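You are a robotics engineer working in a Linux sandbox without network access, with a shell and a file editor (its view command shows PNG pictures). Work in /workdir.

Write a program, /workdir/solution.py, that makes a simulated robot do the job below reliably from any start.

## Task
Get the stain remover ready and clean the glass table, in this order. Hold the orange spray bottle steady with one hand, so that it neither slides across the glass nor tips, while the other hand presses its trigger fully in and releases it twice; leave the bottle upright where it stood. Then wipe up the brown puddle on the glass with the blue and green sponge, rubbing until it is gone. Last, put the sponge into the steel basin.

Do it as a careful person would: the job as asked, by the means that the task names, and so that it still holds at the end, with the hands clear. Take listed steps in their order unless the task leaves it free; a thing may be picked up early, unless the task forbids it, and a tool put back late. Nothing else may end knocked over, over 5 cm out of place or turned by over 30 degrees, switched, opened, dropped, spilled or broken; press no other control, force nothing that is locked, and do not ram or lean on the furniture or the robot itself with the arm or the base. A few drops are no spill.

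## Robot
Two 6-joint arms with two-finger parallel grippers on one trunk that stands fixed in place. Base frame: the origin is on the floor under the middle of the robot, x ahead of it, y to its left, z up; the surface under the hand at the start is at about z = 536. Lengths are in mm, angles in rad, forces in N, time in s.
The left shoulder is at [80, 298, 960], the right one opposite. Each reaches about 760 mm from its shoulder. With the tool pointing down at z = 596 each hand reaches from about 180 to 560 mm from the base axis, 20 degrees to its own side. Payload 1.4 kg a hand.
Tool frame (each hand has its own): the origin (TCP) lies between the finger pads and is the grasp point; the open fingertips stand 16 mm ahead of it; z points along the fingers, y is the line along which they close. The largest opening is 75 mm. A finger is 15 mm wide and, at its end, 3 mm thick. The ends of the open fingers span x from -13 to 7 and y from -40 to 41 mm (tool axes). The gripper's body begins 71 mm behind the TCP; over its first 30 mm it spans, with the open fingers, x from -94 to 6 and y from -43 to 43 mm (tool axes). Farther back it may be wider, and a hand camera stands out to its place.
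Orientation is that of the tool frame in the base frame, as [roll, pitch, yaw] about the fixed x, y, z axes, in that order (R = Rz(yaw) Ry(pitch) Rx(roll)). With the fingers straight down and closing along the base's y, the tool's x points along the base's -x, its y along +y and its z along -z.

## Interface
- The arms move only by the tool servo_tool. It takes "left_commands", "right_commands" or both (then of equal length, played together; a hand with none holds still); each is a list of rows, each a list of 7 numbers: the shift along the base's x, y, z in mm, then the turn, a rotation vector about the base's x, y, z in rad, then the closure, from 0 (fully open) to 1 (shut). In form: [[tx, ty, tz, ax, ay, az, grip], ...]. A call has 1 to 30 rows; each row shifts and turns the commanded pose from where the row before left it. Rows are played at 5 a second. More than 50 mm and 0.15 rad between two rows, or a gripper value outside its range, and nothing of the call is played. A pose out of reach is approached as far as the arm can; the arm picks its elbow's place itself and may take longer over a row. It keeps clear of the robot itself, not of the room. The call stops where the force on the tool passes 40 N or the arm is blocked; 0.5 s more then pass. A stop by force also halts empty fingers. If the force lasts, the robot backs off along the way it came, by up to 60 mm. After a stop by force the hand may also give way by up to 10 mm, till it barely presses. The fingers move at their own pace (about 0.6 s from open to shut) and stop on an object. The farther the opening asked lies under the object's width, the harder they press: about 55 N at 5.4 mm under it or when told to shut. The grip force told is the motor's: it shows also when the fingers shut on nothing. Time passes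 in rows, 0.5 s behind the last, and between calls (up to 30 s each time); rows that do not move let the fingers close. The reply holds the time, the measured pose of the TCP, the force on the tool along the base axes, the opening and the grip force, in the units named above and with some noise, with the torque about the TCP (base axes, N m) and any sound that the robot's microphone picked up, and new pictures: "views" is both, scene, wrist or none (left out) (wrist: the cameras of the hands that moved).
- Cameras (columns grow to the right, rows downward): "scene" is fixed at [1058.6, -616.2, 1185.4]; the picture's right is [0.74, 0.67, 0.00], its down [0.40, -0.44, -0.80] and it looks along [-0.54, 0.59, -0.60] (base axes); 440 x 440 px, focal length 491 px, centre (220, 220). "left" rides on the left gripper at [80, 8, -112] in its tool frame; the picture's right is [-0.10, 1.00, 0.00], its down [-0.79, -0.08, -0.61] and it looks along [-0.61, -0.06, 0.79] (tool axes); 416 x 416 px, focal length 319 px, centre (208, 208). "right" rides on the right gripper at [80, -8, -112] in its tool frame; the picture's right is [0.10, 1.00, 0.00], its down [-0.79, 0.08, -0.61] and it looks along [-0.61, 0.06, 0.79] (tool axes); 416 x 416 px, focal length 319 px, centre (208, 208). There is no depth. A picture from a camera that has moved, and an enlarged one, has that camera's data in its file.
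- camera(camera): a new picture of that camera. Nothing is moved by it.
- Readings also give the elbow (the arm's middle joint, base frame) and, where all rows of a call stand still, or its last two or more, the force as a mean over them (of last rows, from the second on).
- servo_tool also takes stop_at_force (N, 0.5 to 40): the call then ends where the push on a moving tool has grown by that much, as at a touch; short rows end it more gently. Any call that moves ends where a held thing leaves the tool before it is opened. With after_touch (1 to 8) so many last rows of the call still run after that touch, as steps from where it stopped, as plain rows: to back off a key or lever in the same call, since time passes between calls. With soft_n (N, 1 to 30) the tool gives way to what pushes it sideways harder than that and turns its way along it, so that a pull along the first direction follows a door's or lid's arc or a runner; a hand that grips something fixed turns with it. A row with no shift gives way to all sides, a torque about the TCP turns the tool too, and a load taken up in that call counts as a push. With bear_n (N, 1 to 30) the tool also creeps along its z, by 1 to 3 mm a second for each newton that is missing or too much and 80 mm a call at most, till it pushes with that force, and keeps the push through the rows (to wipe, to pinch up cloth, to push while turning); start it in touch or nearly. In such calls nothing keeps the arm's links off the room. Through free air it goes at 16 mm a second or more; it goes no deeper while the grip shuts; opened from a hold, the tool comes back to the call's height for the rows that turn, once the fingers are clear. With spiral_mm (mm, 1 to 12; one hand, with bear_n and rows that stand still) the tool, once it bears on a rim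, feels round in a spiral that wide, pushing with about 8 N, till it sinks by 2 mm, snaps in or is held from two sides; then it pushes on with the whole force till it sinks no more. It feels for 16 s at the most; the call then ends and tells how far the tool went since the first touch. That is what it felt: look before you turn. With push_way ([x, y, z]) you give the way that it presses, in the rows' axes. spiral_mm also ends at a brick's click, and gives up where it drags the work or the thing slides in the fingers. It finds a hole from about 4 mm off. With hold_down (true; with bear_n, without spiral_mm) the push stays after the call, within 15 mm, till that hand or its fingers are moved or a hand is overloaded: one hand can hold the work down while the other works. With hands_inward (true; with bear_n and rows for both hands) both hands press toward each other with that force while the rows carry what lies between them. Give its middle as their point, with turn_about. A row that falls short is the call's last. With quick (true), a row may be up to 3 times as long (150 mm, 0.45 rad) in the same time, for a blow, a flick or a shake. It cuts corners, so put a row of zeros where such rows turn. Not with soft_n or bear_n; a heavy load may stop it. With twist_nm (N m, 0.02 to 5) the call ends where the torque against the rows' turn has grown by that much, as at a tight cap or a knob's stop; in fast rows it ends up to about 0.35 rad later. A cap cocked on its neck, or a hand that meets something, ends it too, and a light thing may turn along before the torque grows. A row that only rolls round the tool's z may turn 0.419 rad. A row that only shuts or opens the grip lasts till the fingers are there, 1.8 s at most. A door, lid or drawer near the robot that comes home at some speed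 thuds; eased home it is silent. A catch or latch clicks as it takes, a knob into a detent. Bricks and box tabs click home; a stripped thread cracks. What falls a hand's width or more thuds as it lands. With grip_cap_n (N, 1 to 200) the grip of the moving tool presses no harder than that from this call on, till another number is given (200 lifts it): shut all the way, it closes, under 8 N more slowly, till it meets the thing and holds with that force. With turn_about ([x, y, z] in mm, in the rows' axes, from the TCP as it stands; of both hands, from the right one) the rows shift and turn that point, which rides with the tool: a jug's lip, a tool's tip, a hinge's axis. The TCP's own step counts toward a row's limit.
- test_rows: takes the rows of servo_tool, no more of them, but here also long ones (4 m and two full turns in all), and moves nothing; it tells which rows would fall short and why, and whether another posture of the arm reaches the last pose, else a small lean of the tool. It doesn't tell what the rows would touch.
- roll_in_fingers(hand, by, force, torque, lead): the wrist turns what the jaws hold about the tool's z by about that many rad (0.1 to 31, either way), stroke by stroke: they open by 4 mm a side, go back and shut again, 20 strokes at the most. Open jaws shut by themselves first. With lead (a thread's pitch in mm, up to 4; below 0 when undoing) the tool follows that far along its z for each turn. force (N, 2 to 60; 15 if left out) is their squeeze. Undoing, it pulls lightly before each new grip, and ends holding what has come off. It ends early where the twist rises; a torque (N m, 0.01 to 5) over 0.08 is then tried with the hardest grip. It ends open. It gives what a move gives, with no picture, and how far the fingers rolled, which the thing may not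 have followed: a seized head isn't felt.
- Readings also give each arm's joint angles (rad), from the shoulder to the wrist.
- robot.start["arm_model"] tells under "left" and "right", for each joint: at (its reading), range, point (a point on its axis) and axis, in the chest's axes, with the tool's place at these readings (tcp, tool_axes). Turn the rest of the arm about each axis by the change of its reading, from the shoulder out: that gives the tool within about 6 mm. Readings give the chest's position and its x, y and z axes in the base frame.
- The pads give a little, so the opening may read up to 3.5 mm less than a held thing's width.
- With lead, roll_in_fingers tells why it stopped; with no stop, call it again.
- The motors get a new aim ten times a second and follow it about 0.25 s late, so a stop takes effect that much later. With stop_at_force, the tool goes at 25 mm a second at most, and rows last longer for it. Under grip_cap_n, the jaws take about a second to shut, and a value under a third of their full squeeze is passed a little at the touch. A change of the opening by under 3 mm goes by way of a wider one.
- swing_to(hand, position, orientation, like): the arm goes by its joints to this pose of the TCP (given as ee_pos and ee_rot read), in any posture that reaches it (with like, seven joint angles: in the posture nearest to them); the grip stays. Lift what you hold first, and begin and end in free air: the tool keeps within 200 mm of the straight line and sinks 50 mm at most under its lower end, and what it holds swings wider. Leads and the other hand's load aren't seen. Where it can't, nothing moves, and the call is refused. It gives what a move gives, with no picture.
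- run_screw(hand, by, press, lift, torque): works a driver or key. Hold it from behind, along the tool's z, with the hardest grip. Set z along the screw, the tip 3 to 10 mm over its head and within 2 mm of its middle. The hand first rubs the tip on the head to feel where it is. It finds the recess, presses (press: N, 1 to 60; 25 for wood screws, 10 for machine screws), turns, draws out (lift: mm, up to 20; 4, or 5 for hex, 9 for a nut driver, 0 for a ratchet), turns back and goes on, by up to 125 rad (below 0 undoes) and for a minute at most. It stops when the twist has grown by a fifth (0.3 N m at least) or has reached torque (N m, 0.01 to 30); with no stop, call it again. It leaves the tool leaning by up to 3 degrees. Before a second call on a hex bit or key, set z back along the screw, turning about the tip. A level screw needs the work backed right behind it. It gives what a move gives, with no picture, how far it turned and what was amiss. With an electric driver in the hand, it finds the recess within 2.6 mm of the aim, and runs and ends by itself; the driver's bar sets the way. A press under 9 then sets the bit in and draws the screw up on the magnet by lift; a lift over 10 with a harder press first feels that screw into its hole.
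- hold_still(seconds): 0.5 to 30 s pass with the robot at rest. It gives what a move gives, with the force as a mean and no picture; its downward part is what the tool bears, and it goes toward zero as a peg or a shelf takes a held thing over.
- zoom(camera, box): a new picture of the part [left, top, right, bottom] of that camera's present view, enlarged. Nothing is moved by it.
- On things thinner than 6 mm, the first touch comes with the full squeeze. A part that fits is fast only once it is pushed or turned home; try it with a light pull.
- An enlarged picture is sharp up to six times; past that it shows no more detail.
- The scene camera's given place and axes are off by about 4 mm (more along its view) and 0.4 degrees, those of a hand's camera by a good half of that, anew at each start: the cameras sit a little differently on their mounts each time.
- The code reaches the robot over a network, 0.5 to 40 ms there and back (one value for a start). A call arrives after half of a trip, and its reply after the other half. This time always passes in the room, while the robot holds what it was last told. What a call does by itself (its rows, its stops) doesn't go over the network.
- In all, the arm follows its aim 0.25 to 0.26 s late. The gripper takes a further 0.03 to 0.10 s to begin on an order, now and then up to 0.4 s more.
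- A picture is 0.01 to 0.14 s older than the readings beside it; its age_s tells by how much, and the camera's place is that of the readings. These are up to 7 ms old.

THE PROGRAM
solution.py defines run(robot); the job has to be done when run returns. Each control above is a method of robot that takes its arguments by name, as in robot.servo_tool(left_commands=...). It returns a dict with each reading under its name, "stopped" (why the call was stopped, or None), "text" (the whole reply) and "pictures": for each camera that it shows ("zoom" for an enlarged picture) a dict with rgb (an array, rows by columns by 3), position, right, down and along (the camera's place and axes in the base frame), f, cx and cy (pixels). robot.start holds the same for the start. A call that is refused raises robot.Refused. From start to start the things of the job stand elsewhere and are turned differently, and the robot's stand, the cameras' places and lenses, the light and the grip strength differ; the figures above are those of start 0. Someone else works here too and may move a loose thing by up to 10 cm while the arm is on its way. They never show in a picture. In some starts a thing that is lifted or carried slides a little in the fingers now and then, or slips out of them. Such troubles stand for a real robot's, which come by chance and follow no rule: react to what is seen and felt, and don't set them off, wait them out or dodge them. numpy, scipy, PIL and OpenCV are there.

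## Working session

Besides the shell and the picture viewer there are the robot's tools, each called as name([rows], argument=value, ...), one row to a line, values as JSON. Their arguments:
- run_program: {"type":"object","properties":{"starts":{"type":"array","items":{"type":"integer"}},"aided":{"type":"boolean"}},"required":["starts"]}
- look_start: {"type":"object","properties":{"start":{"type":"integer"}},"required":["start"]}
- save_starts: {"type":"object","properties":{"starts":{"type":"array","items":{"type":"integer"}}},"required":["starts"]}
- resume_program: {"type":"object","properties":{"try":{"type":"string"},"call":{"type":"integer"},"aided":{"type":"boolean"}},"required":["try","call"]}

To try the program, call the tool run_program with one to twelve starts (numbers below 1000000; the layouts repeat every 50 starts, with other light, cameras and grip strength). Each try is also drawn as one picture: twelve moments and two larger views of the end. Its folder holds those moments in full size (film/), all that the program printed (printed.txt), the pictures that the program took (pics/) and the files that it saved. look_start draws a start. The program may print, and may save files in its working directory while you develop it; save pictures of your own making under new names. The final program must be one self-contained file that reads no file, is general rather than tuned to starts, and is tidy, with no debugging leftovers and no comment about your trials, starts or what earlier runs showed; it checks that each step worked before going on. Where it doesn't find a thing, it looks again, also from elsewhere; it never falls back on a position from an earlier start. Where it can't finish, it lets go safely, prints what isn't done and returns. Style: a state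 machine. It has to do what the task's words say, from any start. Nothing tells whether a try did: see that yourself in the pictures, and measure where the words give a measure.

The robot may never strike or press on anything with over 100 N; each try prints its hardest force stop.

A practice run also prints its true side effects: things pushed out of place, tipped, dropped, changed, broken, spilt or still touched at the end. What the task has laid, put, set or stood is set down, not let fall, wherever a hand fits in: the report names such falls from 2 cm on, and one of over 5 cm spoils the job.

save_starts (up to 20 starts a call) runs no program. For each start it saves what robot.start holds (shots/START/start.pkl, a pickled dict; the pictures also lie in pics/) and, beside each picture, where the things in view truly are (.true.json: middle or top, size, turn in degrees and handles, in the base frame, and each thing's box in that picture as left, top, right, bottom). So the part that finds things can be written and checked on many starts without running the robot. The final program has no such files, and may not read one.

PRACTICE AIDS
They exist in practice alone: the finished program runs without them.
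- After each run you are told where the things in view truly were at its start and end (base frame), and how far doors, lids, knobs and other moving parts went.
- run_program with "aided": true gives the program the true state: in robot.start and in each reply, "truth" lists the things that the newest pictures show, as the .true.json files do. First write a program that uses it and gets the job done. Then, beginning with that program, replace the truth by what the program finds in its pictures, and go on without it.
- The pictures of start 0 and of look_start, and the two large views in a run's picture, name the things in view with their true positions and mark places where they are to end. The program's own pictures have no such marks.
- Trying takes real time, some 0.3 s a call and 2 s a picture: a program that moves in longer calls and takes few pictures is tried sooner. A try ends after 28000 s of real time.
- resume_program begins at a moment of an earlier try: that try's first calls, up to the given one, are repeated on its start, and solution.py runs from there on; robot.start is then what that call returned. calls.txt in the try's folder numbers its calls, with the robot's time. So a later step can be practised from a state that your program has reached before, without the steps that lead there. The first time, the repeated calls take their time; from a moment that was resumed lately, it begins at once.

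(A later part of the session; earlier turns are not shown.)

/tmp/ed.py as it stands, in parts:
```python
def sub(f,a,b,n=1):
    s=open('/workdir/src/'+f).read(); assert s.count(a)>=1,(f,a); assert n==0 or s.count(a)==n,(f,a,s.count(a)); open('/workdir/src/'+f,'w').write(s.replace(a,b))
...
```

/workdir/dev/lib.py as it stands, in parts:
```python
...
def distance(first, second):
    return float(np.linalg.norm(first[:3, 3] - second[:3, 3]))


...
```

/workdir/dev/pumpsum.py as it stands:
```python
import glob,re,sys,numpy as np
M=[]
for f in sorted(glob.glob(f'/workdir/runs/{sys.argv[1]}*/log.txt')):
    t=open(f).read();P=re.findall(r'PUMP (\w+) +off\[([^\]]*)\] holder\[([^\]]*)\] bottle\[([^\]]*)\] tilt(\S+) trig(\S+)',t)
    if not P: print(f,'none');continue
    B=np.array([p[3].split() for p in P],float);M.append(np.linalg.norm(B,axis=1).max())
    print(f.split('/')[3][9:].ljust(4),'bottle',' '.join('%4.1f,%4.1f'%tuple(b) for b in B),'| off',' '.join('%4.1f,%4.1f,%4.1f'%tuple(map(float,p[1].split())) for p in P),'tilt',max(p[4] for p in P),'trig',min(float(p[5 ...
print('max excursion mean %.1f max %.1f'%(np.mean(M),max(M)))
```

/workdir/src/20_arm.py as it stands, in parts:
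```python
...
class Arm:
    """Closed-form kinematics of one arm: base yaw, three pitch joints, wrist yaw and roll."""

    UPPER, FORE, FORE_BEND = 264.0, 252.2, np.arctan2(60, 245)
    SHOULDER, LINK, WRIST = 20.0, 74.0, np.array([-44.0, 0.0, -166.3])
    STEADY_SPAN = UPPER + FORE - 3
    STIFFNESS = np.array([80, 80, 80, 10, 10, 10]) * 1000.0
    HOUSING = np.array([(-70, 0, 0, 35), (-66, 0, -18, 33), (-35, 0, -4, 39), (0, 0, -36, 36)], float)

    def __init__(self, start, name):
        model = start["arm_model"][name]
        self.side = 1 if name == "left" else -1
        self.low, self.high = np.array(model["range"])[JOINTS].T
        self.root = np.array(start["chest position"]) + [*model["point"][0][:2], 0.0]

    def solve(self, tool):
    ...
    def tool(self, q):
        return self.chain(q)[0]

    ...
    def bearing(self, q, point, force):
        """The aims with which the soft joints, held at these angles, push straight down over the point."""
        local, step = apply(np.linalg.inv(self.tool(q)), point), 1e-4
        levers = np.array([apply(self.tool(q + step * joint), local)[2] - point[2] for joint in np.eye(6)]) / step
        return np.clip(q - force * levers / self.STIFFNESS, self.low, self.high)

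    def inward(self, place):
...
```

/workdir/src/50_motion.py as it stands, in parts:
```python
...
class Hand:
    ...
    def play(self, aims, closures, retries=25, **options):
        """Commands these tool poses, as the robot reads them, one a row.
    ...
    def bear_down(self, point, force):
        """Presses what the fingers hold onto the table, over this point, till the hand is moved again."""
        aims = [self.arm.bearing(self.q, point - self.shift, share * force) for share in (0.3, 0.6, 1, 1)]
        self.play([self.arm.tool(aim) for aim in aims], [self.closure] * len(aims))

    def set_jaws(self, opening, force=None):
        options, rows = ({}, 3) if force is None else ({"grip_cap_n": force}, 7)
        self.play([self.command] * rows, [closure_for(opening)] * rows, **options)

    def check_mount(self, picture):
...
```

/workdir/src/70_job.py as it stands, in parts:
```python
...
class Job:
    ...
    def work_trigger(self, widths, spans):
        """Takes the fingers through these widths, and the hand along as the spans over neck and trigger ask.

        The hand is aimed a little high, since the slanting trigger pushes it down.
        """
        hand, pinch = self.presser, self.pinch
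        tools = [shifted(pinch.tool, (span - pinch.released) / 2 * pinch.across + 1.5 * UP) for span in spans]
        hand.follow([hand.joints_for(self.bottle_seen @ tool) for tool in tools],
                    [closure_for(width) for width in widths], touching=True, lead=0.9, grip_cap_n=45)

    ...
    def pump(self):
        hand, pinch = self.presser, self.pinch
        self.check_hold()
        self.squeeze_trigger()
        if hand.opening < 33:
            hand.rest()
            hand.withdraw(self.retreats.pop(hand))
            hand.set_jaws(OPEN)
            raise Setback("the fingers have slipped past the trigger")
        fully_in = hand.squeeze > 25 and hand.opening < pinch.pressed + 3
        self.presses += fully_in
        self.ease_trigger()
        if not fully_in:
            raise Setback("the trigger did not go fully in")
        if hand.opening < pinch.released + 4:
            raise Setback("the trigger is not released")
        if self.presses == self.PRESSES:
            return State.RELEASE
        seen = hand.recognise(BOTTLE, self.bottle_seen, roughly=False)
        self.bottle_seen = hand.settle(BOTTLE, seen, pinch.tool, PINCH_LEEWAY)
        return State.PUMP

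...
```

```bash
cd /workdir; cat dev/log.py dev/pumplog.py dev/ps2.sh; bash dev/ps2.sh 064 | head -120
```

```text
# ---- DEV LOGGING
import time as _t
np.set_printoptions(suppress=True,precision=1,linewidth=220)
_T={};_N=[0];_TRACK=[False];_print=print;_LOG=[]
def print(*a,**k):
    with open('log.txt','a') as f: _print(*a,file=f)
    if not str(a[0]).startswith((' ','[')): _print(*a)
def _truth():
    T=_T;o={}
    if 'small spray bottle' in T:
        b=T['small spray bottle'];B=standing(*b['centre'][:2],np.radians(b['yaw']+180));o['bottle']=shifted(B,-8.3*B[:3,0])
    if 'sponge' in T:
        k=np.array(T['sponge']['corners']);e=max((k[1]-k[0],k[2]-k[1]),key=lambda e:np.linalg.norm(e[:2]));o['sponge']=raised(standing(*T['sponge']['centre'][:2],np.arctan2(e[1],e[0])),T['sponge']['centre'][2]-552)
    if 'steel basin' in T: o['basin']=standing(*T['steel basin']['centre'][:2],0)
    return o
_call=Rig.call
def call(self,control,**a):
    _N[0]+=1
    r=_call(self,control,**a)
    for t in r.get('truth') or []: _T[t['name']]=t
    if r.get('stopped'): print('   ! call',_N[0],r['stopped'][:150])
    for l in r['text'].split('\n'):
        if 'short' in l or (a.get('bear_n') and not re.match(r'(left|right)_|chest|time|\w+ joints',l)): print('   ! text',_N[0],control,l[:220])
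    if _TRACK[0] and control=='servo_tool' and self.robot.start.get('truth'):
        h=self.left if 'left_commands' in a else self.right
        if _TRACK[0](h):
            for t in self.robot.camera(camera=h.name).get('truth') or []: _T[t['name']]=t
            b=_T['small spray bottle'];n=h.name
            print(f"       ~{_N[0]} {n} rows{len(a[n+'_commands'])} B{b['centre']} {b['yaw']} {b['tilt']} trig{_T.get('small spray bottle trigger',{}).get('now')} open{h.opening} {h.squeeze} L{r['left_ee_pos']} {r['left_contact_force']} R{r['right_ee_pos']} {r['right_contact_force']}")
    if control=='servo_tool':
        for n in('left','right'):
            if n+'_commands' in a:
                rows=np.array(a[n+'_commands'])
                with open('moves.txt','a') as f: _print(_N[0],n,len(rows),'sum',rows[:,:3].sum(0),np.degrees(rows[:,3:6].sum(0)),'from',getattr(self,n).command[:3,3],'pos',r[n+'_ee_pos'],'rot',r[n+'_ee_rot'],'q',r[n+'_joint angles'],'F',r[n+'_contact_force'],r[n+'_opening'],r[n+'_grip_force'],r['stopped'] or '',file=f)
        if r.get('stopped') and 'left the tool' not in r['stopped']: self.robot.camera(camera='scene')
    if r.get('sound'): print('   ! sound',_N[0],r['sound'])
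    return r
Rig.call=call
def _wrap(name):
    f=getattr(Job,name)
    def g(self,*a,**k):
        print(f"[{_N[0]}] t={self.rig.reading['time']:.0f} {name}",flush=True)
        try: return f(self,*a,**k)
        finally:
            T=_truth();row=''
            for n in('bottle','basin','sponge'):
                th=getattr(self.scout,n)
                if th and n in T and name in('survey','release','hand_over','stow','verify','take_hold'): row+=f" {n} {th.place[:2,3]} err{(th.place-T[n])[:2,3]} {np.degrees((heading(th.place)-heading(T[n])+th.shape.period/2)%th.shape.period-th.shape.period/2):.0f}d"
            b=_T.get('small spray bottle')
            if b and name in('survey','take_hold','reach_trigger','pump','release','wipe','verify'): row+=f" B{b['centre']} {b['yaw']} {b['tilt']}"
            if name=='take_hold' and self.holder: row+=f" holder {self.holder.name} {self.holder.opening} {self.holder.squeeze}"
            if name in('find_puddle','inspect') and self.stains is not None: row+=f" stains {len(self.stains)*4} {self.stains.mean(0) if len(self.stains) else ''}"
            if name in('pick','wipe') and self.carrier: row+=f" {self.carrier.name} {self.carrier.opening} {self.carrier.squeeze} shift{self.carrier.shift} twist{np.degrees(Rotation.from_matrix(self.carrier.twist).as_rotvec())}"
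            if row: print('  ',row)
    setattr(Job,name,g)
for n in 'survey aim take_hold reach_trigger pump release find_puddle pick wipe hand_over inspect stow verify'.split(): _wrap(n)
import pickle as _pk
_fit=fit_shape;_F=[];_R=[]
def fit_shape(*a,**k):
    r=_fit(*a,**k)
    if a[0].girths: _F.append((r,a[0],a[1]))
    return r
_rec=Hand.recognise
def recognise(self,shape,guess,view=None,roughly=True):
    _F.clear()
    try: return _rec(self,shape,guess,view,roughly)
    finally:
        if _F:
            (p,f),sh,v=max(_F,key=lambda r:r[0][1]);T=_truth().get('bottle' if shape is BOTTLE else 'sponge')
            print(f"     [{_N[0]}] see {self.name} {shape.tint} {[round(r[0][1],2) for r in _F]} c{cover(sh,v,p):.2f} d{apply(p,sh.middle)-apply(guess,sh.middle)} r{np.degrees(turn_between(guess,p))} rel{(np.linalg.inv(p)@self.tool)[:3,3]} sh{self.shift} tw{np.degrees(Rotation.from_matrix(self.twist).as_rotvec())}")
            _pk.dump(dict(colour=v.colour.astype(np.uint8),seen=v.seen>0,place=v.place,focal=v.focal,centre=v.centre,guess=guess,fit=p,score=f,tint=shape.tint,roughly=roughly,tool=self.tool,reported=self.reported,q=self.q,truth=T,hand=self.name),open(f'see_{_N[0]:03d}.pkl','wb'))
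Hand.recognise=recognise
_fot=fit_on_table
def fit_on_table(shape,view,spot):
    r=_fot(shape,view,spot);print(f"     [{_N[0]}] fit {shape.tint} {shape.size[2]:.0f} {'scene' if view.fixed else 'hand'} {r[0].place[:2,3]} {r[1]:.2f}");return r
_fr=find_rim
def find_rim(view):
    r=_fr(view);print(f"     [{_N[0]}] rim {r[0].place[:2,3]} {r[1]:.2f}");return r
_wt=Job.work_trigger
def work_trigger(self,*w):
    _wt(self,*w)
    if self.rig.robot.start.get('truth') and not _TRACK[0]: self.rig.call('camera',camera='scene')
    print('     trigger',self.presser.opening,self.presser.squeeze,round(self.pinch.released,1),round(self.pinch.pressed,1),_T.get('small spray bottle trigger',{}).get('now'),_T.get('small spray bottle',{}).get('centre'))
Job.work_trigger=work_trigger
_lo=Scout.look_over
def look_over(self,p):
    print('     lookout for',len(p),'points');return _lo(self,p)
Scout.look_over=look_over
_sj=Hand.set_jaws
def set_jaws(self,o,force=None):
    tr=getattr(self,'_rel',None)
    _sj(self,o,force)
Hand.set_jaws=set_jaws
_sd=Job.set_down
def set_down(self,hand,tool):
    g=hand.load.grasp;P=tool@np.linalg.inv(g)
    if self.rig.robot.start.get('truth'):
        self.rig.call('camera',camera=hand.name);print('     held sponge: believed',apply(hand.tool@np.linalg.inv(g),(0,0,16)),'true',_T['sponge']['centre'])
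    print('     set down at',apply(P,(0,0,16)),'tip',round(np.degrees(np.arccos(min(1,P[2,2])))),'gap',round(gaps(hand.arm.balls(hand.arm.solve(tool)[0]),self.scout.basin.balls).min()))
    _sd(self,hand,tool)
Job.set_down=set_down
_pw=Job.plan_wipe
def _plan_wipe(self,hand,load,points):
    r=_pw(self,hand,load,points)
    if hand.load and r: print('     wipe plan',len(points),'covered',round(r[1].mean(),3),'rows',len(r[0]))
    return r
Job.plan_wipe=_plan_wipe

def _desc(p):
    a=p.across*(1,-np.sign(p.tool[1,2]),1);z=p.tool[:3,2]*(1,-np.sign(p.tool[1,2]),1)
    M=np.column_stack([a,-z,np.cross(a,-z)]);r,sl,sw=Rotation.from_matrix(M).as_euler('yxz',degrees=True);r,sw=-r,-sw
    m=-45/(p.merit+abs(r)/12+(sw/15)**2+abs(sl)/30)
    return f"({np.sign(p.tool[2,0]):+.0f},{sl:3.0f},{sw:3.0f},{r:3.0f}) m{m:4.1f}"
_hi=Job.home_in
def home_in(self,hand,thing,grasp,*a,**k):
    T=thing.place@grasp.tool
    print('     home',hand.name,grasp.tool[:3,3],'z',grasp.tool[:3,2].round(2).tolist(),_desc(grasp) if isinstance(grasp,Pinch) else '',f"room{hand.room(T):.2f} gap{gaps(hand.arm.balls(hand.arm.solve(T)[0]),self.rig.other(hand).balls()).min():.0f}")
    seen=_hi(self,hand,thing,grasp,*a,**k)
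    print('     miss',apply(np.linalg.inv(seen@grasp.tool),hand.tool[:3,3]),np.degrees(turn_between(seen@grasp.tool,hand.tool)))
    return seen
Job.home_in=home_in
_fo=Hand.follow
def follow(self,path,closures=None,touching=False,**k):
    if not(self.load and touching and len(path)>12 and self.rig.robot.start.get('truth') and _WIPETRACK): return _fo(self,path,closures,touching,**k)
    for i in range(0,len(path),4):
        _fo(self,path[i:i+4],None,True,**k);self.rig.look(_truth()['bottle'][:3,3]+140*UP,170)
        P=self.tool@np.linalg.inv(self.load.grasp);T=_truth();b=_T['small spray bottle']
        sb=Thing(self.load.shape,T['sponge']);d=cdist(apply(T['sponge'],np.vstack([ring(10,47,31.7,8,64)])),apply(T['bottle'],ring(10,40.8,25.9,2.6,64))).min()
        e=T['sponge'][:3,3]-P[:3,3]
        print(f"       wipe err base{e} own{P[:3,:3].T@e} yaw{np.degrees((heading(T['sponge'])-heading(P)+np.pi/2)%np.pi-np.pi/2):.0f} dist {d:.0f} [{_N[0]}] handgap {(g:=gaps(placed(T['bottle'],BOTTLE.balls),np.delete(self.balls(),range(26,26+len(self.load.balls)),0)+[*e,0])).min():.0f}#{g.argmin()} B{b['centre']} {b['yaw']} F{self.rig.reading[self.name+'_contact_force']}")
Hand.follow=follow
_WIPETRACK=False

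_B0=[]
def _st(self):
    for c in ('scene',self.presser.name):
        self.rig.call('camera',camera=c)
    b=_T['small spray bottle'];t=_T['small spray bottle trigger']
    return np.array([self.holder.reported[:3,3],self.presser.reported[:3,3],b['centre'],t['centre']]),b
def work_trigger(self,widths,spans):
    R=self.scout.bottle.place[:3,:3];a,_=_st(self);o=self.presser.opening;q0=self.holder.q;p0=self.presser.q
    _wt(self,widths,spans)
    b,B=_st(self);d=(b-a)@R;p=self.pinch
    want=(self.bottle_seen@shifted(p.tool,(spans[-1]-p.released)/2*p.across)-self.presser.tool)[:3,3]@-R
    if not _B0: _B0.append(a[2])
    F=lambda h:np.array(self.rig.reading[h.name+'_contact_force'])@R
    print(f" PUMP {'in ' if widths[-1]<40 else 'out'} off{want} holder{d[0]} bottle{((b[2]-_B0[0])@R)[:2]} tilt{B['tilt']} trig{_T['small spray bottle trigger'].get('now')} open{self.presser.opening} ({p.released:.0f},{p.pressed:.0f}) Fp{F(self.presser)}")
Job.work_trigger=work_trigger
def find_puddle(self):
    print(' find_puddle');return State.DONE
Job.find_puddle=find_puddle
python3 dev/pumpsum.py $1 | cut -c1-200; for d in runs/$1*; do echo $d $(grep "^     home" $d/log.txt | sed -n 2p | sed 's/.*\] (/(/') $(grep "PUMP in" $d/log.txt | sed 's/.*open//;s/Fp.*//') $(grep "miss" $d/log.txt | sed -n 2p); done; date
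103  bottle  1.0, 0.2  1.0, 0.2  2.2,-0.6  2.4,-1.6 | off  2.1,-0.3, 1.2 -0.6, 0.2, 0.4  2.4,-1.3, 1.3  0.3,-0.9, 0.5 tilt 0 trig 20.0 
110  bottle -0.1, 1.4 -1.5, 1.3 -2.2, 0.6 -2.2, 0.6 | off -0.0, 2.0,-0.9  0.2, 2.7,-0.5  0.8, 4.7,-6.8  3.0, 4.2,-5.0 tilt 0 trig 20.0 
111  bottle  2.2,-0.0  1.8, 0.9  3.6, 1.7  3.6, 1.7 | off  0.6,-0.8,-1.8  1.4, 0.2,-1.5  0.4, 0.7,-1.0  0.6,-0.9, 0.1 tilt 0 trig 20.0 
115  bottle  2.2, 0.4  2.0,-1.0  3.6, 0.2  2.2, 0.4 | off  0.4, 0.6,-3.8  0.2, 0.8,-1.3  0.2,-0.4,-1.7  0.7,-0.0,-1.1 tilt 0 trig 20.0 
122  bottle  0.0, 0.0 -0.8,-0.6 -1.7,-1.1 -1.7,-1.1 | off -0.2,-2.5,-1.9 -0.6, 0.0, 0.5 -0.3, 1.0,-0.2 -1.3, 0.7, 1.4 tilt 0 trig 20.0 
129  bottle  0.0, 0.0  0.0, 0.0 -0.4,-1.3  0.5,-0.9 | off -3.0, 1.4,-0.0 -0.8, 1.8, 3.0 -1.5, 0.7,-2.2  0.1, 1.3, 1.6 tilt 1 trig 20.0 
160  bottle  0.0, 0.0  0.1,-1.4 -0.6,-2.1 -0.6,-2.1 | off -0.6, 6.2,-5.8  1.9, 3.1,-2.6  0.4, 5.8,-5.9  0.5, 5.8,-6.0 tilt 0 trig 20.0 
177  bottle  0.7, 1.9  6.7, 5.9  4.5, 5.7  3.6, 6.1  1.0, 5.0 | off -5.8,-1.4,-6.1 -0.0, 0.3,-3.2 -0.8,-1.8,-3.2  0.2,-0.1,-1.1 -3.3,-1.4,-2.5 tilt 1 trig -0.0 1
217  bottle  0.0, 0.0  0.0, 0.0  0.8, 0.6  0.8, 0.6 | off  1.1,-1.4, 0.7  1.4,-0.9, 2.3 -0.0,-1.5, 1.3  0.9,-0.1, 0.8 tilt 0 trig 20.0 1
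221  bottle  0.0, 0.0 -1.4, 0.4 -1.8, 1.3 -1.8, 1.3 | off  3.0, 1.8,-3.3  1.1,-0.0, 0.7  3.0, 1.2,-0.8 -0.9,-0.7,-2.2 tilt 0 trig 20.0 
224  bottle  1.1, 0.8  0.0, 0.0  1.1, 0.8  0.3, 2.0 | off -1.9, 1.1,-1.6 -1.3, 0.7,-0.9  0.1,-0.5,-0.5  0.8,-1.3,-0.3 tilt 0 trig 20.0 
60   bottle -0.1, 1.4 -0.1, 1.4 -0.1, 1.4  0.0, 0.0 | off -1.0, 1.3,-1.6  0.3, 2.7,-1.6 -0.1, 5.8,-7.1  0.5, 1.7,-3.0 tilt 0 trig 20.0 
max excursion mean 2.8 max 8.9
runs/064_start103 (+1, 24, -0, 10) m 7.5 room0.30 gap21 54.2 (64,54) 54.0 (64,54) miss [ 1.2 -0.8 0.1] [ 0. -0.1 0. ]
runs/064_start110 (-1, 12, 28,-10) m 4.7 room0.07 gap9 45.1 (59,46) 35.5 (59,46) miss [ 0.2 -0.2 0. ] [ 0.3 0.1 -0.5]
runs/064_start111 (+1, 16, 14, -0) m 7.5 room0.16 gap29 49.8 (62,53) 49.5 (62,53) miss [-0.4 0.2 -0.2] [0.2 0.1 0. ]
runs/064_start115 (+1, 24, 14, 0) m 7.5 room0.26 gap28 47.7 (62,53) 49.2 (62,53) miss [-0.6 -0.1 0.2] [ 1. 1.3 -0.6]
runs/064_start122 (-1, 8, 28,-10) m 6.2 room0.44 gap14 46.1 (59,48) 48.8 (59,48) miss [ 0.3 -0.4 0.5] [ 0.3 0.1 -0.3]
runs/064_start129 (-1, 0, 35,-10) m 7.3 room0.06 gap17 44.8 (57,46) 44.9 (57,46) miss [-1. 1. 1.1] [-0.3 -0.2 0.2]
runs/064_start160 (-1, 12, 28,-10) m 4.7 room0.08 gap13 34.9 (59,46) 35.3 (59,46) miss [-0.3 -0.8 0.7] [-0.1 0.4 -0.1]
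runs/064_start177 (+1, 48, 0, 0) m 4.4 room0.15 gap10 30.1 (63,53) 55.7 (67,56) 56.1 (67,56) miss [ 1.1 -0.2 -1.2] [ 0.6 -0.7 -0. ]
runs/064_start217 home right [ 14.5 0. 215.5] z [0.5, 0.0, -0.87] room0.31 gap67 50.8 (62,52) 51.0 (62,52) miss [1.6 0.2 1.5] [-0.3 0.3 0.1]
runs/064_start221 (+1, 24, -7, 20) m 6.2 room0.27 gap30 56.6 (66,55) 56.5 (66,55) miss [ 0.4 -1.3 -0.1] [-0.6 -0.2 0.2]
runs/064_start224 (-1, 4, 28,-10) m 6.6 room0.02 gap17 46.5 (59,48) 47.3 (59,48) miss [ 0.6 -1.2 0.3] [0.2 1.1 0.7]
runs/064_start60 (-1, 12, 28,-10) m 4.7 room0.08 gap11 45.3 (59,46) 35.8 (59,46) miss [ 0.6 0.3 -0.1] [ 0.1 0.2 -0.2]
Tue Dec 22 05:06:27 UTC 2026
```

```bash
cd /workdir; cp -r src /tmp/src_064; cat > /tmp/e1.py <<'EOF'
from ed import sub, between
sub('20_arm.py','''        return np.clip(q - force * levers / self.STIFFNESS, self.low, self.high)
''','''        give = force * levers / self.STIFFNESS
        return np.clip(q - give * min(1.0, self.MOST_GIVE / np.abs(give).max()), self.low, self.high)
''')
sub('20_arm.py','''    STIFFNESS = np.array([80, 80, 80, 10, 10, 10]) * 1000.0
''','''    STIFFNESS, MOST_GIVE = np.array([80, 80, 80, 10, 10, 10]) * 1000.0, 0.2
''')
sub('50_motion.py','''        aims = [self.arm.bearing(self.q, point - self.shift, share * force) for share in (0.3, 0.6, 1, 1)]
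        self.play([self.arm.tool(aim) for aim in aims], [self.closure] * len(aims))
''','''        begin = self.q
        give = self.arm.bearing(begin, point - self.shift, force) - begin
        aims = [self.arm.tool(begin + share * give) for share in (0.3, 0.6, 1, 1)]
        with contextlib.suppress(Setback):
            self.play(aims, [self.closure] * len(aims))
''')
sub('70_job.py','grip_cap_n=45','grip_cap_n=28')
sub('70_job.py','hand.squeeze > 25','hand.squeeze > 18')
EOF
PYTHONPATH=/tmp python3 /tmp/e1.py; ./build.sh src/[0-9]* dev/log.py dev/pumplog.py; grep -h "PUMP\|trigger" runs/064_start160/log.txt | cut -c1-220; grep -h "PUMP\|trigger" runs/064_start177/log.txt | cut -c1-220; cat runs/064_start177/log.txt | cut -c1-200 | head -70
```

```text
[35] t=44 reach_trigger
 PUMP in  off[-0.6  6.2 -5.8] holder[-0.1  0.4 -0.1] bottle[0. 0.] tilt0 trig20.0 open34.9 (59,46) Fp[1.1 1.4 0.4]
 PUMP out off[ 1.9  3.1 -2.6] holder[-0.3 -0.6  0. ] bottle[ 0.1 -1.4] tilt0 trig-0.0 open74.7 (59,46) Fp[-0.3  0.7  1.4]
 PUMP in  off[ 0.4  5.8 -5.9] holder[-0.6 -0.2  0.1] bottle[-0.6 -2.1] tilt0 trig20.0 open35.3 (59,46) Fp[1.  2.5 0.3]
 PUMP out off[ 0.5  5.8 -6. ] holder[ 0.  -0.3  0. ] bottle[-0.6 -2.1] tilt0 trig-0.0 open74.5 (59,46) Fp[-0.3  1.7  1.7]
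[46] t=54 reach_trigger
 PUMP in  off[-5.8 -1.4 -6.1] holder[1.5 2.4 1.8] bottle[0.7 1.9] tilt0 trig-0.0 open30.1 (63,53) Fp[ 9.2 -0.9 -5.4]
Setback while working the trigger: the fingers have slipped past the trigger
[117] t=134 reach_trigger
 PUMP in  off[-0.   0.3 -3.2] holder[-0.6  0.3  0.3] bottle[6.7 5.9] tilt1 trig20.0 open55.7 (67,56) Fp[ 9.5 -0.2  0.5]
 PUMP out off[-0.8 -1.8 -3.2] holder[-0.9 -0.6 -0.1] bottle[4.5 5.7] tilt0 trig-0.0 open74.9 (67,56) Fp[1.1 0.2 1.3]
 PUMP in  off[ 0.2 -0.1 -1.1] holder[-2.   0.5  0.6] bottle[3.6 6.1] tilt1 trig20.0 open56.1 (67,56) Fp[ 6.6  1.4 -0.4]
 PUMP out off[-3.3 -1.4 -2.5] holder[-1.4 -1.3 -0.5] bottle[1. 5.] tilt0 trig-0.0 open74.6 (67,56) Fp[-5.   0.7  2.5]
[0] t=0 survey
     [6] fit orange 224 scene [404.9 -97.6] 0.89
     [7] rim [ 594. -384.] 0.72
     [8] rim [ 594. -384.] 0.70
     [10] fit blue-green 32 scene [488.6 196.5] 0.98
     [10] fit blue-green 62 scene [517.7 190.8] 0.64
    bottle [404.9 -97.6] err[ 5.  -0.3] -0d basin [ 594. -384.] err[7. 3.] 0d sponge [488.6 196.5] err[ 7.6 -1.5] 0d B[403.0, -105.0, 648.0] 112.0 0
[10] t=4 aim
     [15] fit orange 224 scene [404.9 -97.7] 0.89
     [16] see left orange [0.81, 0.8] c0.83 d[-10.1  -7.4   5.4] r[ 0.3  0.9 -1.9] rel[  7.6 -49.3 224.4] sh[0. 0. 0.] tw[0. 0. 0.]
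     [20] fit orange 224 scene [404.9 -97.6] 0.89
     [21] see right orange [0.84, 0.83] c0.82 d[ 0.3  9.3 -2.8] r[ 0.7 -0.4 -2. ] rel[ 64.9  17.8 335.2] sh[0. 0. 0.] tw[0. 0. 0.]
[21] t=30 take_hold
     home right [-14.    0.  212.2] z [0.0, 0.0, -1.0]  room0.82 gap-3
     [24] see right orange [0.82, 0.82] c0.70 d[-0.2  3.   6.4] r[-0.  -0.8  0.6] rel[ -8.3   0.4 260.4] sh[ 2.9 -5.5  3.3] tw[-0.7  0.4  2. ]
     [26] see right orange [0.84] c0.69 d[-0.7  0.3  0.1] r[ 0.3  0.2 -0. ] rel[-15.    0.4 251.6] sh[ 2.9 -5.5  3.3] tw[-0.7  0.4  2. ]
     [31] see right orange [0.84] c0.74 d[-1.8 -0.4 -0.3] r[-0.3  0.1 -0.1] rel[-14.5   2.9 211.5] sh[ 2.9 -5.5  3.3] tw[-0.7  0.4  2. ]
     [39] see right orange [0.85] c0.74 d[-0.3  0.3  0.3] r[0.1 0.1 0.1] rel[-14.3   2.3 212.3] sh[ 2.9 -5.5  3.3] tw[-0.7  0.4  2. ]
     [43] see right orange [0.83] c0.73 d[-0.4 -0.5  0.1] r[-0.2  0.   0. ] rel[-14.1   1.6 212. ] sh[ 2.9 -5.5  3.3] tw[-0.7  0.4  2. ]
     miss [-0.1 -1.6  0.2] [ 0.3 -0.2  0.1]
    bottle [404.9 -97.6] err[ 5.  -0.3] -0d basin [ 594. -384.] err[7. 3.] 0d sponge [488.6 196.5] err[ 7.6 -1.5] 0d B[403.0, -105.0, 648.0] 112.0 0 holder right 24.1 53.8
[46] t=54 reach_trigger
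     [47] see left orange [0.8, 0.8] c0.84 d[2.  2.8 2.4] r[ 1.  -2.5  0.3] rel[  8.7 -51.8 221.5] sh[ 9.7  6.4 -6. ] tw[-0.3 -0.9  1.9]
     [51] see left orange [0.82, 0.81] c0.85 d[ 2.  -0.3 -0.2] r[-0.3  0.4  0.1] rel[ 14.9 -44.3 198. ] sh[10.6  5.1 -5.9] tw[-1.2  1.6  1.5]
     home left [ 15.1  -4.  157.5] z [0.0, 0.67, -0.74] (+1, 48,  0,  0) m 4.4 room0.15 gap10
     [55] see left orange [0.82, 0.82] c0.86 d[-0.3  0.4  0. ] r[0.  0.1 0. ] rel[ 14.7 -41.5 198.6] sh[ 8.3  5.2 -6.1] tw[-1.   1.2  1.4]
     [58] see left orange [0.84] c0.80 d[-1.  -1.4  0.4] r[-0.1  0.5 -0. ] rel[ 13.9 -30.6 185.8] sh[ 8.3  5.2 -6.1] tw[-1.   1.2  1.4]
     [60] see left orange [0.9] c0.84 d[ 0.7  0.8 -0.6] r[-0.4  0.7 -0.1] rel[ 15.  -19.2 173.7] sh[ 8.3  5.2 -6.1] tw[-1.   1.2  1.4]
     [65] see left orange [0.91] c0.84 d[-0.1 -0.8 -0.1] r[-0.4  0.6 -0.2] rel[ 14.9  -4.  159.1] sh[ 8.3  5.2 -6.1] tw[-1.   1.2  1.4]
     miss [ 1.1 -0.2 -1.2] [ 0.6 -0.7 -0. ]
    B[402.0, -105.0, 648.0] 112.0 0
[65] t=66 pump
   ! call 69 stopped in row 7 (left hand): the held thing left the tool; the commanded pose is now the measured one
 PUMP in  off[-5.8 -1.4 -6.1] holder[1.5 2.4 1.8] bottle[0.7 1.9] tilt0 trig-0.0 open30.1 (63,53) Fp[ 9.2 -0.9 -5.4]
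    B[404.0, -105.0, 649.0] 112.0 0
Setback while working the trigger: the fingers have slipped past the trigger
     [77] fit orange 224 scene [405.7 -98.1] 0.88
     [77] rim [ 594. -384.] 0.73
     [78] rim [ 592. -386.] 0.69
[86] t=98 survey
     [88] fit orange 224 scene [ 413.6 -102.6] 0.89
     [89] rim [ 594. -384.] 0.72
     [90] rim [ 594. -384.] 0.70
     [92] fit blue-green 32 scene [488.6 196.5] 0.98
     [92] fit blue-green 62 scene [517.6 190.7] 0.64
    bottle [ 413.6 -102.6] err[ 5.7 -0.3] 0d basin [ 594. -384.] err[7. 3.] 0d sponge [488.6 196.5] err[ 7.6 -1.5] 0d B[411.0, -110.0, 648.0] 112.0 0
[92] t=98 aim
     [96] fit orange 224 scene [ 413.5 -102.6] 0.89
     [97] see left orange [0.78, 0.83] c0.81 d[-3.8 -2.1 -3.2] r[-0.5  2.3 -0.5] rel[ -3.9 -59.2 210.4] sh[ 8.3  5.2 -6.1] tw[-1.   1.2  1.4]
     [101] fit orange 224 scene [ 413.7 -102.6] 0.89
     [102] see right orange [0.66, 0.67] c0.62 d[-3.8 -8.9 -5.6] r[-1.5  0.7  0.3] rel[  0.9  11.  350.7] sh[ 7.  -8.2 -3.3] tw[-0.6  0.8  1.4]
[102] t=117 take_hold
     home right [  5.9   0.  214.5] z [-0.17, -0.0, -0.98]  room0.52 gap3
     [105] see right orange [0.53, 0.65] c0.60 d[1.8 1.3 0.3] r[ 0.8 -0.6 -0.1] rel[ 15.    5.  274.9] sh[ 8.1 -4.6  2.7] tw[0.9 0.1 1.1]
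     [110] see right orange [0.77] c0.80 d[ 0.1 -0.2  2. ] r[-0.6 -0.6  0.5] rel[ 14.2   1.3 253.1] sh[ 8.1 -4.6  2.7] tw[0.9 0.1 1.1]
     [114] see right orange [0.89] c0.84 d[-0.6 -0.3 -0.1] r[-0.2 -0.1  0.1] rel[  6.7   0.9 215.6] sh[ 8.1 -4.6  2.7] tw[0.9 0.1 1.1]
     miss [-0.6  0.9 -1.2] [0.3 0.3 0.1]
    bottle [ 413.6 -102.6] err[ 5.7 -0.3] 0d basin [ 594. -384.] err[7. 3.] 0d sponge [488.6 196.5] err[ 7.6 -1.5] 0d B[411.0, -110.0, 648.0] 112.0 0 holder right 23.9 54.3
[117] t=134 reach_trigger
     [118] see left orange [0.81, 0.81] c0.77 d[ 0.2 -0.1 -0.2] r[-0.3 -0.   0.6] rel[ -3.5 -59.9 210.7] sh[ 9.8  6.3 -5.3] tw[-0.5 -1.1  1.9]
     [122] see left orange [0.72, 0.73] c0.78 d[3.9 0.4 4.1] r[ 0.3 -3.4  1.2] rel[  7.3 -42.7 200.7] sh[ 9.4  6.7 -5.1] tw[-0.2 -1.1  1.3]
     home left [ 14.9  -1.4 165.8] z [0.09, 0.76, -0.64] (+1, 40, -7, 20) m 5.9 room0.13 gap13
     [126] see left orange [0.75, 0.74] c0.79 d[-2.8 -0.3 -2.9] r[ 0.6  0.1 -2.8] rel[ 12.9 -39.3 204.7] sh[ 8.   7.4 -6.8] tw[-0.5  2.3  0.1]
     [129] see left orange [0.69] c0.77 d[2.4 1.8 0.5] r[0.4 0.1 0.1] rel[ 12.6 -35.3 191.7] sh[ 8.   7.4 -6.8] tw[-0.5  2.3  0.1]
     [136] see left orange [0.78] c0.71 d[-0.  -0.5  1.3] r[-0.5  0.8  0.2] rel[ 13.6 -18.5 179.1] sh[ 8.   7.4 -6.8] tw[-0.5  2.3  0.1]
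     [140] see left orange [0.79] c0.58 d[-0.7 -0.5  0.4] r[-0.9  0.9  0.2] rel[ 14.3  -1.6 164. ] sh[ 8.   7.4 -6.8] tw[-0.5  2.3  0.1]
     miss [-1.2 -1.   0.9] [ 0.9 -0.8 -0. ]
    B[411.0, -110.0, 648.0] 112.0 0
[140] t=150 pump
 PUMP in  off[-0.   0.3 -3.2] holder[-0.6  0.3  0.3] bottle[6.7 5.9] tilt1 trig20.0 open55.7 (67,56) Fp[ 9.5 -0.2  0.5]
```

run_program(starts=[110,160,60,177,217,127], aided=true)

```text
start 110: the program ran to its end; ended at 91 s after 93 calls; force stops 0; side effects: sponge was laid on the spill, not wiped over it; picture: runs/065_start110/film.png
truly, at the start (base frame, mm): small spray bottle middle [459.0, 33.0, 648.0], turned -138.0 degrees; small spray bottle trigger middle [482.0, 53.0, 716.0], turned to -0.0 degrees (shut 0.0, open 20.0); sponge middle [560.0, 197.0, 552.0]; steel basin middle [619.0, -243.0, 575.0], turned 119.0 degrees
truly, at the end (base frame, mm): small spray bottle middle [457.0, 33.0, 648.0], turned -137.0 degrees; small spray bottle trigger middle [480.0, 54.0, 716.0], turned to -0.0 degrees (shut 0.0, open 20.0); sponge middle [560.0, 197.0, 552.0]; steel basin middle [619.0, -243.0, 575.0], turned 119.0 degrees
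truly, parts that move: small spray bottle trigger turns from 0 (shut) to 20 (open) degrees: -0 at the start, -0 to 20 on the way, -0 at the end
Not done: the puddle is not gone; the sponge is not in the basin.

start 160: the program ran to its end; ended at 90 s after 91 calls; force stops 0; side effects: sponge was laid on the spill, not wiped over it; picture: runs/065_start160/film.png
truly, at the start (base frame, mm): small spray bottle middle [459.0, 33.0, 648.0], turned -138.0 degrees; small spray bottle trigger middle [482.0, 53.0, 716.0], turned to -0.0 degrees (shut 0.0, open 20.0); sponge middle [560.0, 197.0, 552.0]; steel basin middle [619.0, -243.0, 575.0], turned 119.0 degrees
truly, at the end (base frame, mm): small spray bottle middle [458.0, 33.0, 648.0], turned -137.0 degrees; small spray bottle trigger middle [481.0, 54.0, 716.0], turned to -0.0 degrees (shut 0.0, open 20.0); sponge middle [560.0, 197.0, 552.0]; steel basin middle [619.0, -243.0, 575.0], turned 119.0 degrees
truly, parts that move: small spray bottle trigger turns from 0 (shut) to 20 (open) degrees: -0 at the start, -0 to 20 on the way, -0 at the end
Not done: the puddle is not gone; the sponge is not in the basin.

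start 60: the program ran to its end; ended at 90 s after 93 calls; force stops 0; side effects: sponge was laid on the spill, not wiped over it; picture: runs/065_start60/film.png
truly, at the start (base frame, mm): small spray bottle middle [459.0, 33.0, 648.0], turned -138.0 degrees; small spray bottle trigger middle [482.0, 53.0, 716.0], turned to -0.0 degrees (shut 0.0, open 20.0); sponge middle [560.0, 197.0, 552.0]; steel basin middle [619.0, -243.0, 575.0], turned 119.0 degrees
truly, at the end (base frame, mm): small spray bottle middle [458.0, 33.0, 648.0], turned -137.0 degrees; small spray bottle trigger middle [480.0, 54.0, 716.0], turned to -0.0 degrees (shut 0.0, open 20.0); sponge middle [560.0, 197.0, 552.0]; steel basin middle [619.0, -243.0, 575.0], turned 119.0 degrees
truly, parts that move: small spray bottle trigger turns from 0 (shut) to 20 (open) degrees: -0 at the start, -0 to 20 on the way, -0 at the end
Not done: the puddle is not gone; the sponge is not in the basin.

start 177: the program ran to its end; ended at 123 s after 119 calls; force stops 0; side effects: sponge was laid on the spill, not wiped over it; picture: runs/065_start177/film.png
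truly, at the start (base frame, mm): small spray bottle middle [403.0, -105.0, 648.0], turned 112.0 degrees; small spray bottle trigger middle [414.0, -133.0, 716.0], turned to -0.0 degrees (shut 0.0, open 20.0); sponge middle [481.0, 198.0, 552.0]; steel basin middle [587.0, -387.0, 575.0], turned -136.0 degrees
truly, at the end (base frame, mm): small spray bottle middle [401.0, -106.0, 648.0], turned 112.0 degrees; small spray bottle trigger middle [413.0, -134.0, 716.0], turned to -0.0 degrees (shut 0.0, open 20.0); sponge middle [481.0, 198.0, 552.0]; steel basin middle [587.0, -387.0, 575.0], turned -136.0 degrees
truly, parts that move: small spray bottle trigger turns from 0 (shut) to 20 (open) degrees: -0 at the start, -0 to 20 on the way, -0 at the end
Not done: the puddle is not gone; the sponge is not in the basin.

start 217: the program ran to its end; ended at 91 s after 89 calls; force stops 0; side effects: sponge was laid on the spill, not wiped over it; picture: runs/065_start217/film.png
truly, at the start (base frame, mm): small spray bottle middle [541.0, 5.0, 648.0], turned -124.0 degrees; small spray bottle trigger middle [559.0, 30.0, 716.0], turned to -0.0 degrees (shut 0.0, open 20.0); sponge middle [508.0, 403.0, 552.0]; steel basin middle [632.0, -209.0, 575.0], turned -54.0 degrees
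truly, at the end (base frame, mm): small spray bottle middle [541.0, 6.0, 648.0], turned -123.0 degrees; small spray bottle trigger middle [558.0, 31.0, 716.0], turned to -0.0 degrees (shut 0.0, open 20.0); sponge middle [508.0, 403.0, 552.0]; steel basin middle [632.0, -209.0, 575.0], turned -54.0 degrees
truly, parts that move: small spray bottle trigger turns from 0 (shut) to 20 (open) degrees: -0 at the start, -0 to 20 on the way, -0 at the end
Not done: the puddle is not gone; the sponge is not in the basin.

start 127: the program ran to its end; ended at 100 s after 88 calls; force stops 0; side effects: sponge was laid on the spill, not wiped over it; picture: runs/065_start127/film.png
truly, at the start (base frame, mm): small spray bottle middle [403.0, -105.0, 648.0], turned 112.0 degrees; small spray bottle trigger middle [414.0, -133.0, 716.0], turned to -0.0 degrees (shut 0.0, open 20.0); sponge middle [481.0, 198.0, 552.0]; steel basin middle [587.0, -387.0, 575.0], turned -136.0 degrees
truly, at the end (base frame, mm): small spray bottle middle [403.0, -107.0, 648.0], turned 111.0 degrees; small spray bottle trigger middle [415.0, -135.0, 716.0], turned to -0.0 degrees (shut 0.0, open 20.0); sponge middle [481.0, 198.0, 552.0]; steel basin middle [587.0, -387.0, 575.0], turned -136.0 degrees
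truly, parts that move: small spray bottle trigger turns from 0 (shut) to 20 (open) degrees: -0 at the start, -0 to 20 on the way, -0 at the end
Not done: the puddle is not gone; the sponge is not in the basin.
```

```bash
cd /workdir; bash dev/ps2.sh 065; grep -h "!\|Setback" runs/065*/log.txt | cut -c1-200; grep -h "home\|PUMP" runs/065_start177/log.txt runs/065_start127/log.txt | cut -c1-200
```

```text
110  bottle -0.1, 1.4 -0.7, 0.7 -0.7, 0.7 -1.5, 1.3 | off -0.1, 1.1,-0.6  1.3, 0.9, 0.8  0.1, 1.3,-2.5  2.1, 1.6,-1.0 tilt 0 trig 20.0 
127  bottle  0.0, 0.0  0.0, 0.0  0.0, 0.0  1.3, 0.6 | off -1.1,-2.0,-3.6  1.0,-1.6,-0.7 -1.3,-0.8,-3.5 -1.9,-0.9,-2.8 tilt 0 trig 20.0 
160  bottle  0.0, 0.0 -0.7, 0.7 -0.7, 0.7 -0.7, 0.7 | off -0.2, 1.3,-1.4  1.1, 0.9, 1.6  0.6, 1.7,-1.3  1.9, 1.4, 0.1 tilt 0 trig 20.0 
177  bottle  0.0, 0.0 -0.9, 0.4 -0.9, 0.4  0.0, 0.0 | off -0.5, 0.1,-0.1 -0.3,-0.4, 1.6 -1.5,-1.3,-4.1  2.1,-3.4,-2.0 tilt 1 trig 20.0 
217  bottle  1.1, 2.0  0.8, 0.6  0.5, 2.8  0.3, 1.4 | off -0.7, 0.7,-0.3 -0.1, 1.3,-0.0 -0.5, 0.0,-0.8  0.7,-0.9, 2.3 tilt 0 trig 20.0 
60   bottle  0.7, 0.7  0.7, 0.7  0.7, 0.7  0.7, 0.7 | off -0.2, 2.3,-3.4  0.3, 3.7,-2.9 -0.3, 1.6,-1.8 -0.4, 3.3,-1.9 tilt 0 trig 20.0 
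max excursion mean 1.5 max 2.8
runs/065_start110 (-1, 12, 28,-10) m 4.7 room0.06 gap11 45.6 (59,46) 44.2 (59,46) miss [ 0.5 0.3 -0.5] [ 0.1 0.4 -0.2]
runs/065_start127 (+1, 48, 0, 0) m 4.4 room0.15 gap12 46.1 (63,53) 47.8 (63,53) miss [-0.2 -0.6 -1. ] [ 0.2 -0.6 0.3]
runs/065_start160 (-1, 12, 28,-10) m 4.7 room0.05 gap13 44.5 (59,46) 43.6 (59,46) miss [-0.3 -0.1 -0.2] [ 0.4 -0.2 -0.2]
runs/065_start177 (+1, 48, 0, 0) m 4.4 room0.14 gap10 48.9 (63,53) 45.4 (63,53) miss [ 0.8 0.5 -0.4] [ 0.2 -0.5 -0.2]
runs/065_start217 (-1, 16, 21,-10) m 3.9 room0.04 gap8 46.3 (60,46) 46.7 (60,46) miss [-0. -0.8 0.6] [-0.1 0.1 0.5]
runs/065_start60 (-1, 12, 28,-10) m 4.7 room0.06 gap12 44.5 (59,46) 45.3 (59,46) miss [ 0.5 -1.4 0.1] [-0.1 0.1 -0.3]
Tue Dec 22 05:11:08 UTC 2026
   ! call 30 stopped in row 4 (right hand): the arm was blocked; the commanded pose is now the measured one
     home right [-14.    0.  212.2] z [0.0, 0.0, -1.0]  room0.83 gap-4
     home left [ 15.1  -4.  157.5] z [0.0, 0.67, -0.74] (+1, 48,  0,  0) m 4.4 room0.14 gap10
 PUMP in  off[-0.5  0.1 -0.1] holder[0.  0.  0.1] bottle[0. 0.] tilt0 trig20.0 open48.9 (63,53) Fp[-2.9  2.4 -0.5]
 PUMP out off[-0.3 -0.4  1.6] holder[-0.6  0.1 -0.2] bottle[-0.9  0.4] tilt0 trig-0.0 open74.9 (63,53) Fp[-5.2  1.5  2. ]
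 PUMP in  off[-1.5 -1.3 -4.1] holder[-0.2  0.1  0. ] bottle[-0.9  0.4] tilt0 trig20.0 open45.4 (63,53) Fp[10.4 -2.  -0.8]
 PUMP out off[ 2.1 -3.4 -2. ] holder[0.2 0.  0.1] bottle[0. 0.] tilt1 trig-0.0 open74.7 (63,53) Fp[-3.7  1.   1.7]
     home right [-14.    0.  212.2] z [0.0, 0.0, -1.0]  room0.83 gap10
     home left [ 15.1  -4.  157.5] z [0.0, 0.67, -0.74] (+1, 48,  0,  0) m 4.4 room0.15 gap12
 PUMP in  off[-1.1 -2.  -3.6] holder[0.2 0.1 0.1] bottle[0. 0.] tilt0 trig20.0 open46.1 (63,53) Fp[11.2 -0.6 -0.4]
 PUMP out off[ 1.  -1.6 -0.7] holder[ 0.1  0.1 -0.1] bottle[0. 0.] tilt0 trig-0.0 open74.8 (63,53) Fp[-5.6  0.4  2.8]
 PUMP in  off[-1.3 -0.8 -3.5] holder[0. 0. 0.] bottle[0. 0.] tilt0 trig20.0 open47.8 (63,53) Fp[ 7.7 -0.8 -0.3]
 PUMP out off[-1.9 -0.9 -2.8] holder[0.4 0.1 0. ] bottle[1.3 0.6] tilt0 trig-0.0 open74.7 (63,53) Fp[-1.  -0.1 -0.3]
```

```bash
cd /workdir; grep -l blocked runs/065*/log.txt; for d in runs/065*; do n=$(grep "reach_trigger" $d/log.txt | head -1 | sed 's/\[\([0-9]*\)\].*/\1/'); grep "^$n " $d/moves.txt | cut -c1-330; done;  for d in runs/064*; do n=$(grep "reach_trigger" $d/log.txt | head -1 | sed 's/\[\([0-9]*\)\].*/\1/'); grep "^$n " $d/moves.txt | cut -c1-330; done
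```

```text
runs/065_start217/log.txt
32 right 4 sum [-35.9 -30.  -44.3] [-6.8  7.7 -0. ] from [447.7  24.7 752.3] pos [446.0, 24.6, 751.1] rot [3.102, 0.366, -2.384] q [0.682, 0.969, 0.0, 1.33, 0.48, 1.504, -0.07] F [-3.4, -1.8, 10.1] 24.1 50.2 
30 right 4 sum [-22.3  -4.4 -27.8] [0.2 5.4 0. ] from [392.2 -75.5 752.1] pos [390.8, -74.5, 750.7] rot [-3.129, 0.023, -1.215] q [0.695, 0.794, 0.0, 1.67, 0.66, 1.553, -1.232] F [0.7, 1.8, 11.3] 23.8 54.1 
35 right 4 sum [-35.  -33.2 -45.3] [-7.   7.5 -0.1] from [445.9  27.2 752.9] pos [445.3, 24.8, 750.7] rot [3.102, 0.372, -2.391] q [0.684, 0.963, 0.0, 1.344, 0.466, 1.506, -0.063] F [-2.7, -2.0, 10.8] 23.8 50.4 
51 right 4 sum [-25.6  -5.3 -28.7] [ 0.1  6.  -0. ] from [394.1 -75.9 751.5] pos [389.3, -76.1, 749.0] rot [-3.134, 0.012, -1.211] q [0.698, 0.798, 0.0, 1.674, 0.66, 1.562, -1.232] F [-2.5, -3.1, 12.0] 23.6 54.3 
30 right 4 sum [-62.2 -36.6 -79.4] [-9.2 16.  -1.9] from [529.2 -10.5 750.7] pos [529.3, -12.2, 750.6] rot [3.117, 1.072, -2.169] q [0.426, 0.944, 0.0, 1.822, -0.618, 1.073, -0.288] F [-1.5, -1.5, 2.5] 23.7 45.5 stopped in row 4 (right hand): the arm was blocked; the commanded pose is now the measured one
33 right 4 sum [-36.  -31.7 -45.4] [-6.9  7.6 -0.1] from [448.   26.8 752. ] pos [446.8, 26.2, 750.5] rot [3.1, 0.384, -2.391] q [0.684, 0.962, 0.0, 1.351, 0.449, 1.504, -0.061] F [3.6, 2.2, 11.4] 23.9 50.4 
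37 right 4 sum [-40.7 -27.1 -45.1] [-5.4  8.9  0.3] from [465.2 -13.1 754. ] pos [463.7, -14.0, 750.5] rot [3.06, 0.405, 2.89] q [0.639, 0.915, 0.0, 1.442, 0.457, 1.827, 0.831] F [3.4, 2.7, 10.8] 23.9 50.8 
34 right 4 sum [-36.9 -29.9 -45.9] [-6.8  7.6 -0. ] from [449.   25.4 752.5] pos [446.3, 25.8, 749.9] rot [3.101, 0.372, -2.386] q [0.686, 0.969, 0.0, 1.335, 0.468, 1.506, -0.066] F [5.0, 4.1, 10.9] 24.0 50.5 
32 right 4 sum [-44.2 -25.  -59.9] [-4.8 11.3  1.4] from [482.5  51.8 761.8] pos [478.8, 53.2, 757.1] rot [3.039, 0.719, 2.627] q [0.829, 1.096, 0.0, 1.121, 0.604, 2.232, 1.194] F [3.5, 5.7, 10.6] 23.7 48.2 
31 left 4 sum [-15.9  24.6 -35.1] [ 6.   2.6 -0.1] from [367.  -31.  752.7] pos [366.8, -30.0, 751.2] rot [3.137, -0.007, -2.183] q [0.721, 0.911, 0.0, 1.443, 0.791, 1.562, 1.679] F [0.0, -0.2, 11.3] 24.2 50.7 
33 left 4 sum [-33.3   1.  -51.9] [-1.4  9.   0.1] from [561.6  94.5 754.1] pos [560.1, 91.8, 754.3] rot [3.135, 0.7, -2.161] q [0.531, 1.386, 0.0, 0.524, 1.19, 2.271, 1.499] F [-4.2, 3.2, 11.1] 23.9 51.9 
39 right 4 sum [-53.9 -21.1 -72. ] [-4.1 14.2  2.5] from [579.  -28.6 755.3] pos [576.1, -28.6, 750.9] rot [3.047, 0.864, 2.566] q [0.632, 1.169, 0.0, 1.077, 0.391, 2.311, 0.965] F [-3.1, -2.8, 11.8] 24.1 51.1 
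35 right 4 sum [-34.6 -31.8 -45. ] [-6.9  7.5 -0.1] from [446.1  25.7 753.2] pos [446.7, 25.0, 751.4] rot [3.098, 0.373, -2.395] q [0.682, 0.963, 0.0, 1.342, 0.466, 1.504, -0.059] F [-0.4, -0.4, 9.9] 23.7 50.0 
46 right 4 sum [-24.4  -6.9 -28.7] [-0.   5.8 -0.1] from [394.1 -75.7 751.3] pos [390.5, -77.1, 748.9] rot [-3.133, 0.01, -1.211] q [0.695, 0.799, 0.0, 1.672, 0.66, 1.564, -1.236] F [0.6, 0.8, 11.2] 24.1 53.8 
69 right 4 sum [-45.  -28.6 -61.2] [-6.8  9.7 -0.3] from [546.   11.4 753.3] pos [543.2, 11.4, 749.5] rot [3.114, 0.533, -2.175] q [0.531, 1.162, 0.0, 0.988, 0.511, 1.33, -0.384] F [6.6, 4.7, 10.9] 24.0 46.1 
34 right 4 sum [ -0.5  -8.8 -29.6] [-2.8 -0.8  0.2] from [ 407.4 -128.8  751.6] pos [408.6, -129.6, 750.8] rot [-3.073, -0.094, 2.642] q [0.358, 0.915, 0.0, 1.463, 0.876, 1.545, 0.852] F [0.0, -0.2, 12.4] 23.6 52.1 
36 right 4 sum [-20.2 -12.3 -30.6] [-3.1  3.7  0.4] from [ 452.4 -133.1  748.6] pos [451.5, -133.3, 748.3] rot [3.061, 0.367, -1.398] q [0.354, 0.88, 0.0, 1.501, 0.778, 1.197, -1.407] F [-1.0, 0.0, 11.5] 24.0 46.6 
34 right 4 sum [-37.8 -32.2 -45.9] [-7.2  7.9  0. ] from [449.1  25.  751.3] pos [446.4, 23.8, 748.4] rot [3.096, 0.37, -2.396] q [0.681, 0.969, 0.0, 1.344, 0.463, 1.503, -0.061] F [1.0, 1.4, 10.7] 24.0 50.2 
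```

```bash
cd /workdir; cat > /tmp/e1.py <<'EOF'
from ed import sub, between
sub('20_arm.py','''        give = force * levers / self.STIFFNESS
        return np.clip(q - give * min(1.0, self.MOST_GIVE / np.abs(give).max()), self.low, self.high)
''','''        return np.clip(q - force * levers / self.STIFFNESS, self.low, self.high)
''')
sub('20_arm.py','''    STIFFNESS, MOST_GIVE = np.array([80, 80, 80, 10, 10, 10]) * 1000.0, 0.2
''','''    STIFFNESS = np.array([80, 80, 80, 10, 10, 10]) * 1000.0
''')
sub('50_motion.py','''        """Presses what the fingers hold onto the table, over this point, till the hand is moved again."""
        begin = self.q
        give = self.arm.bearing(begin, point - self.shift, force) - begin
''','''        """Presses what the fingers hold onto the table, over this point, till the hand is moved again.

        It presses less where the command would lie so far off that the robot takes the arm for blocked.
        """
        begin = self.q
        give = self.arm.bearing(begin, point - self.shift, force) - begin
        give *= min(1.0, 80 / distance(self.arm.tool(begin + give), self.reported))
''')
EOF
PYTHONPATH=/tmp python3 /tmp/e1.py; ./build.sh src/[0-9]* dev/log.py dev/pumplog.py; grep -c . solution.py
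```

```text
1750
```

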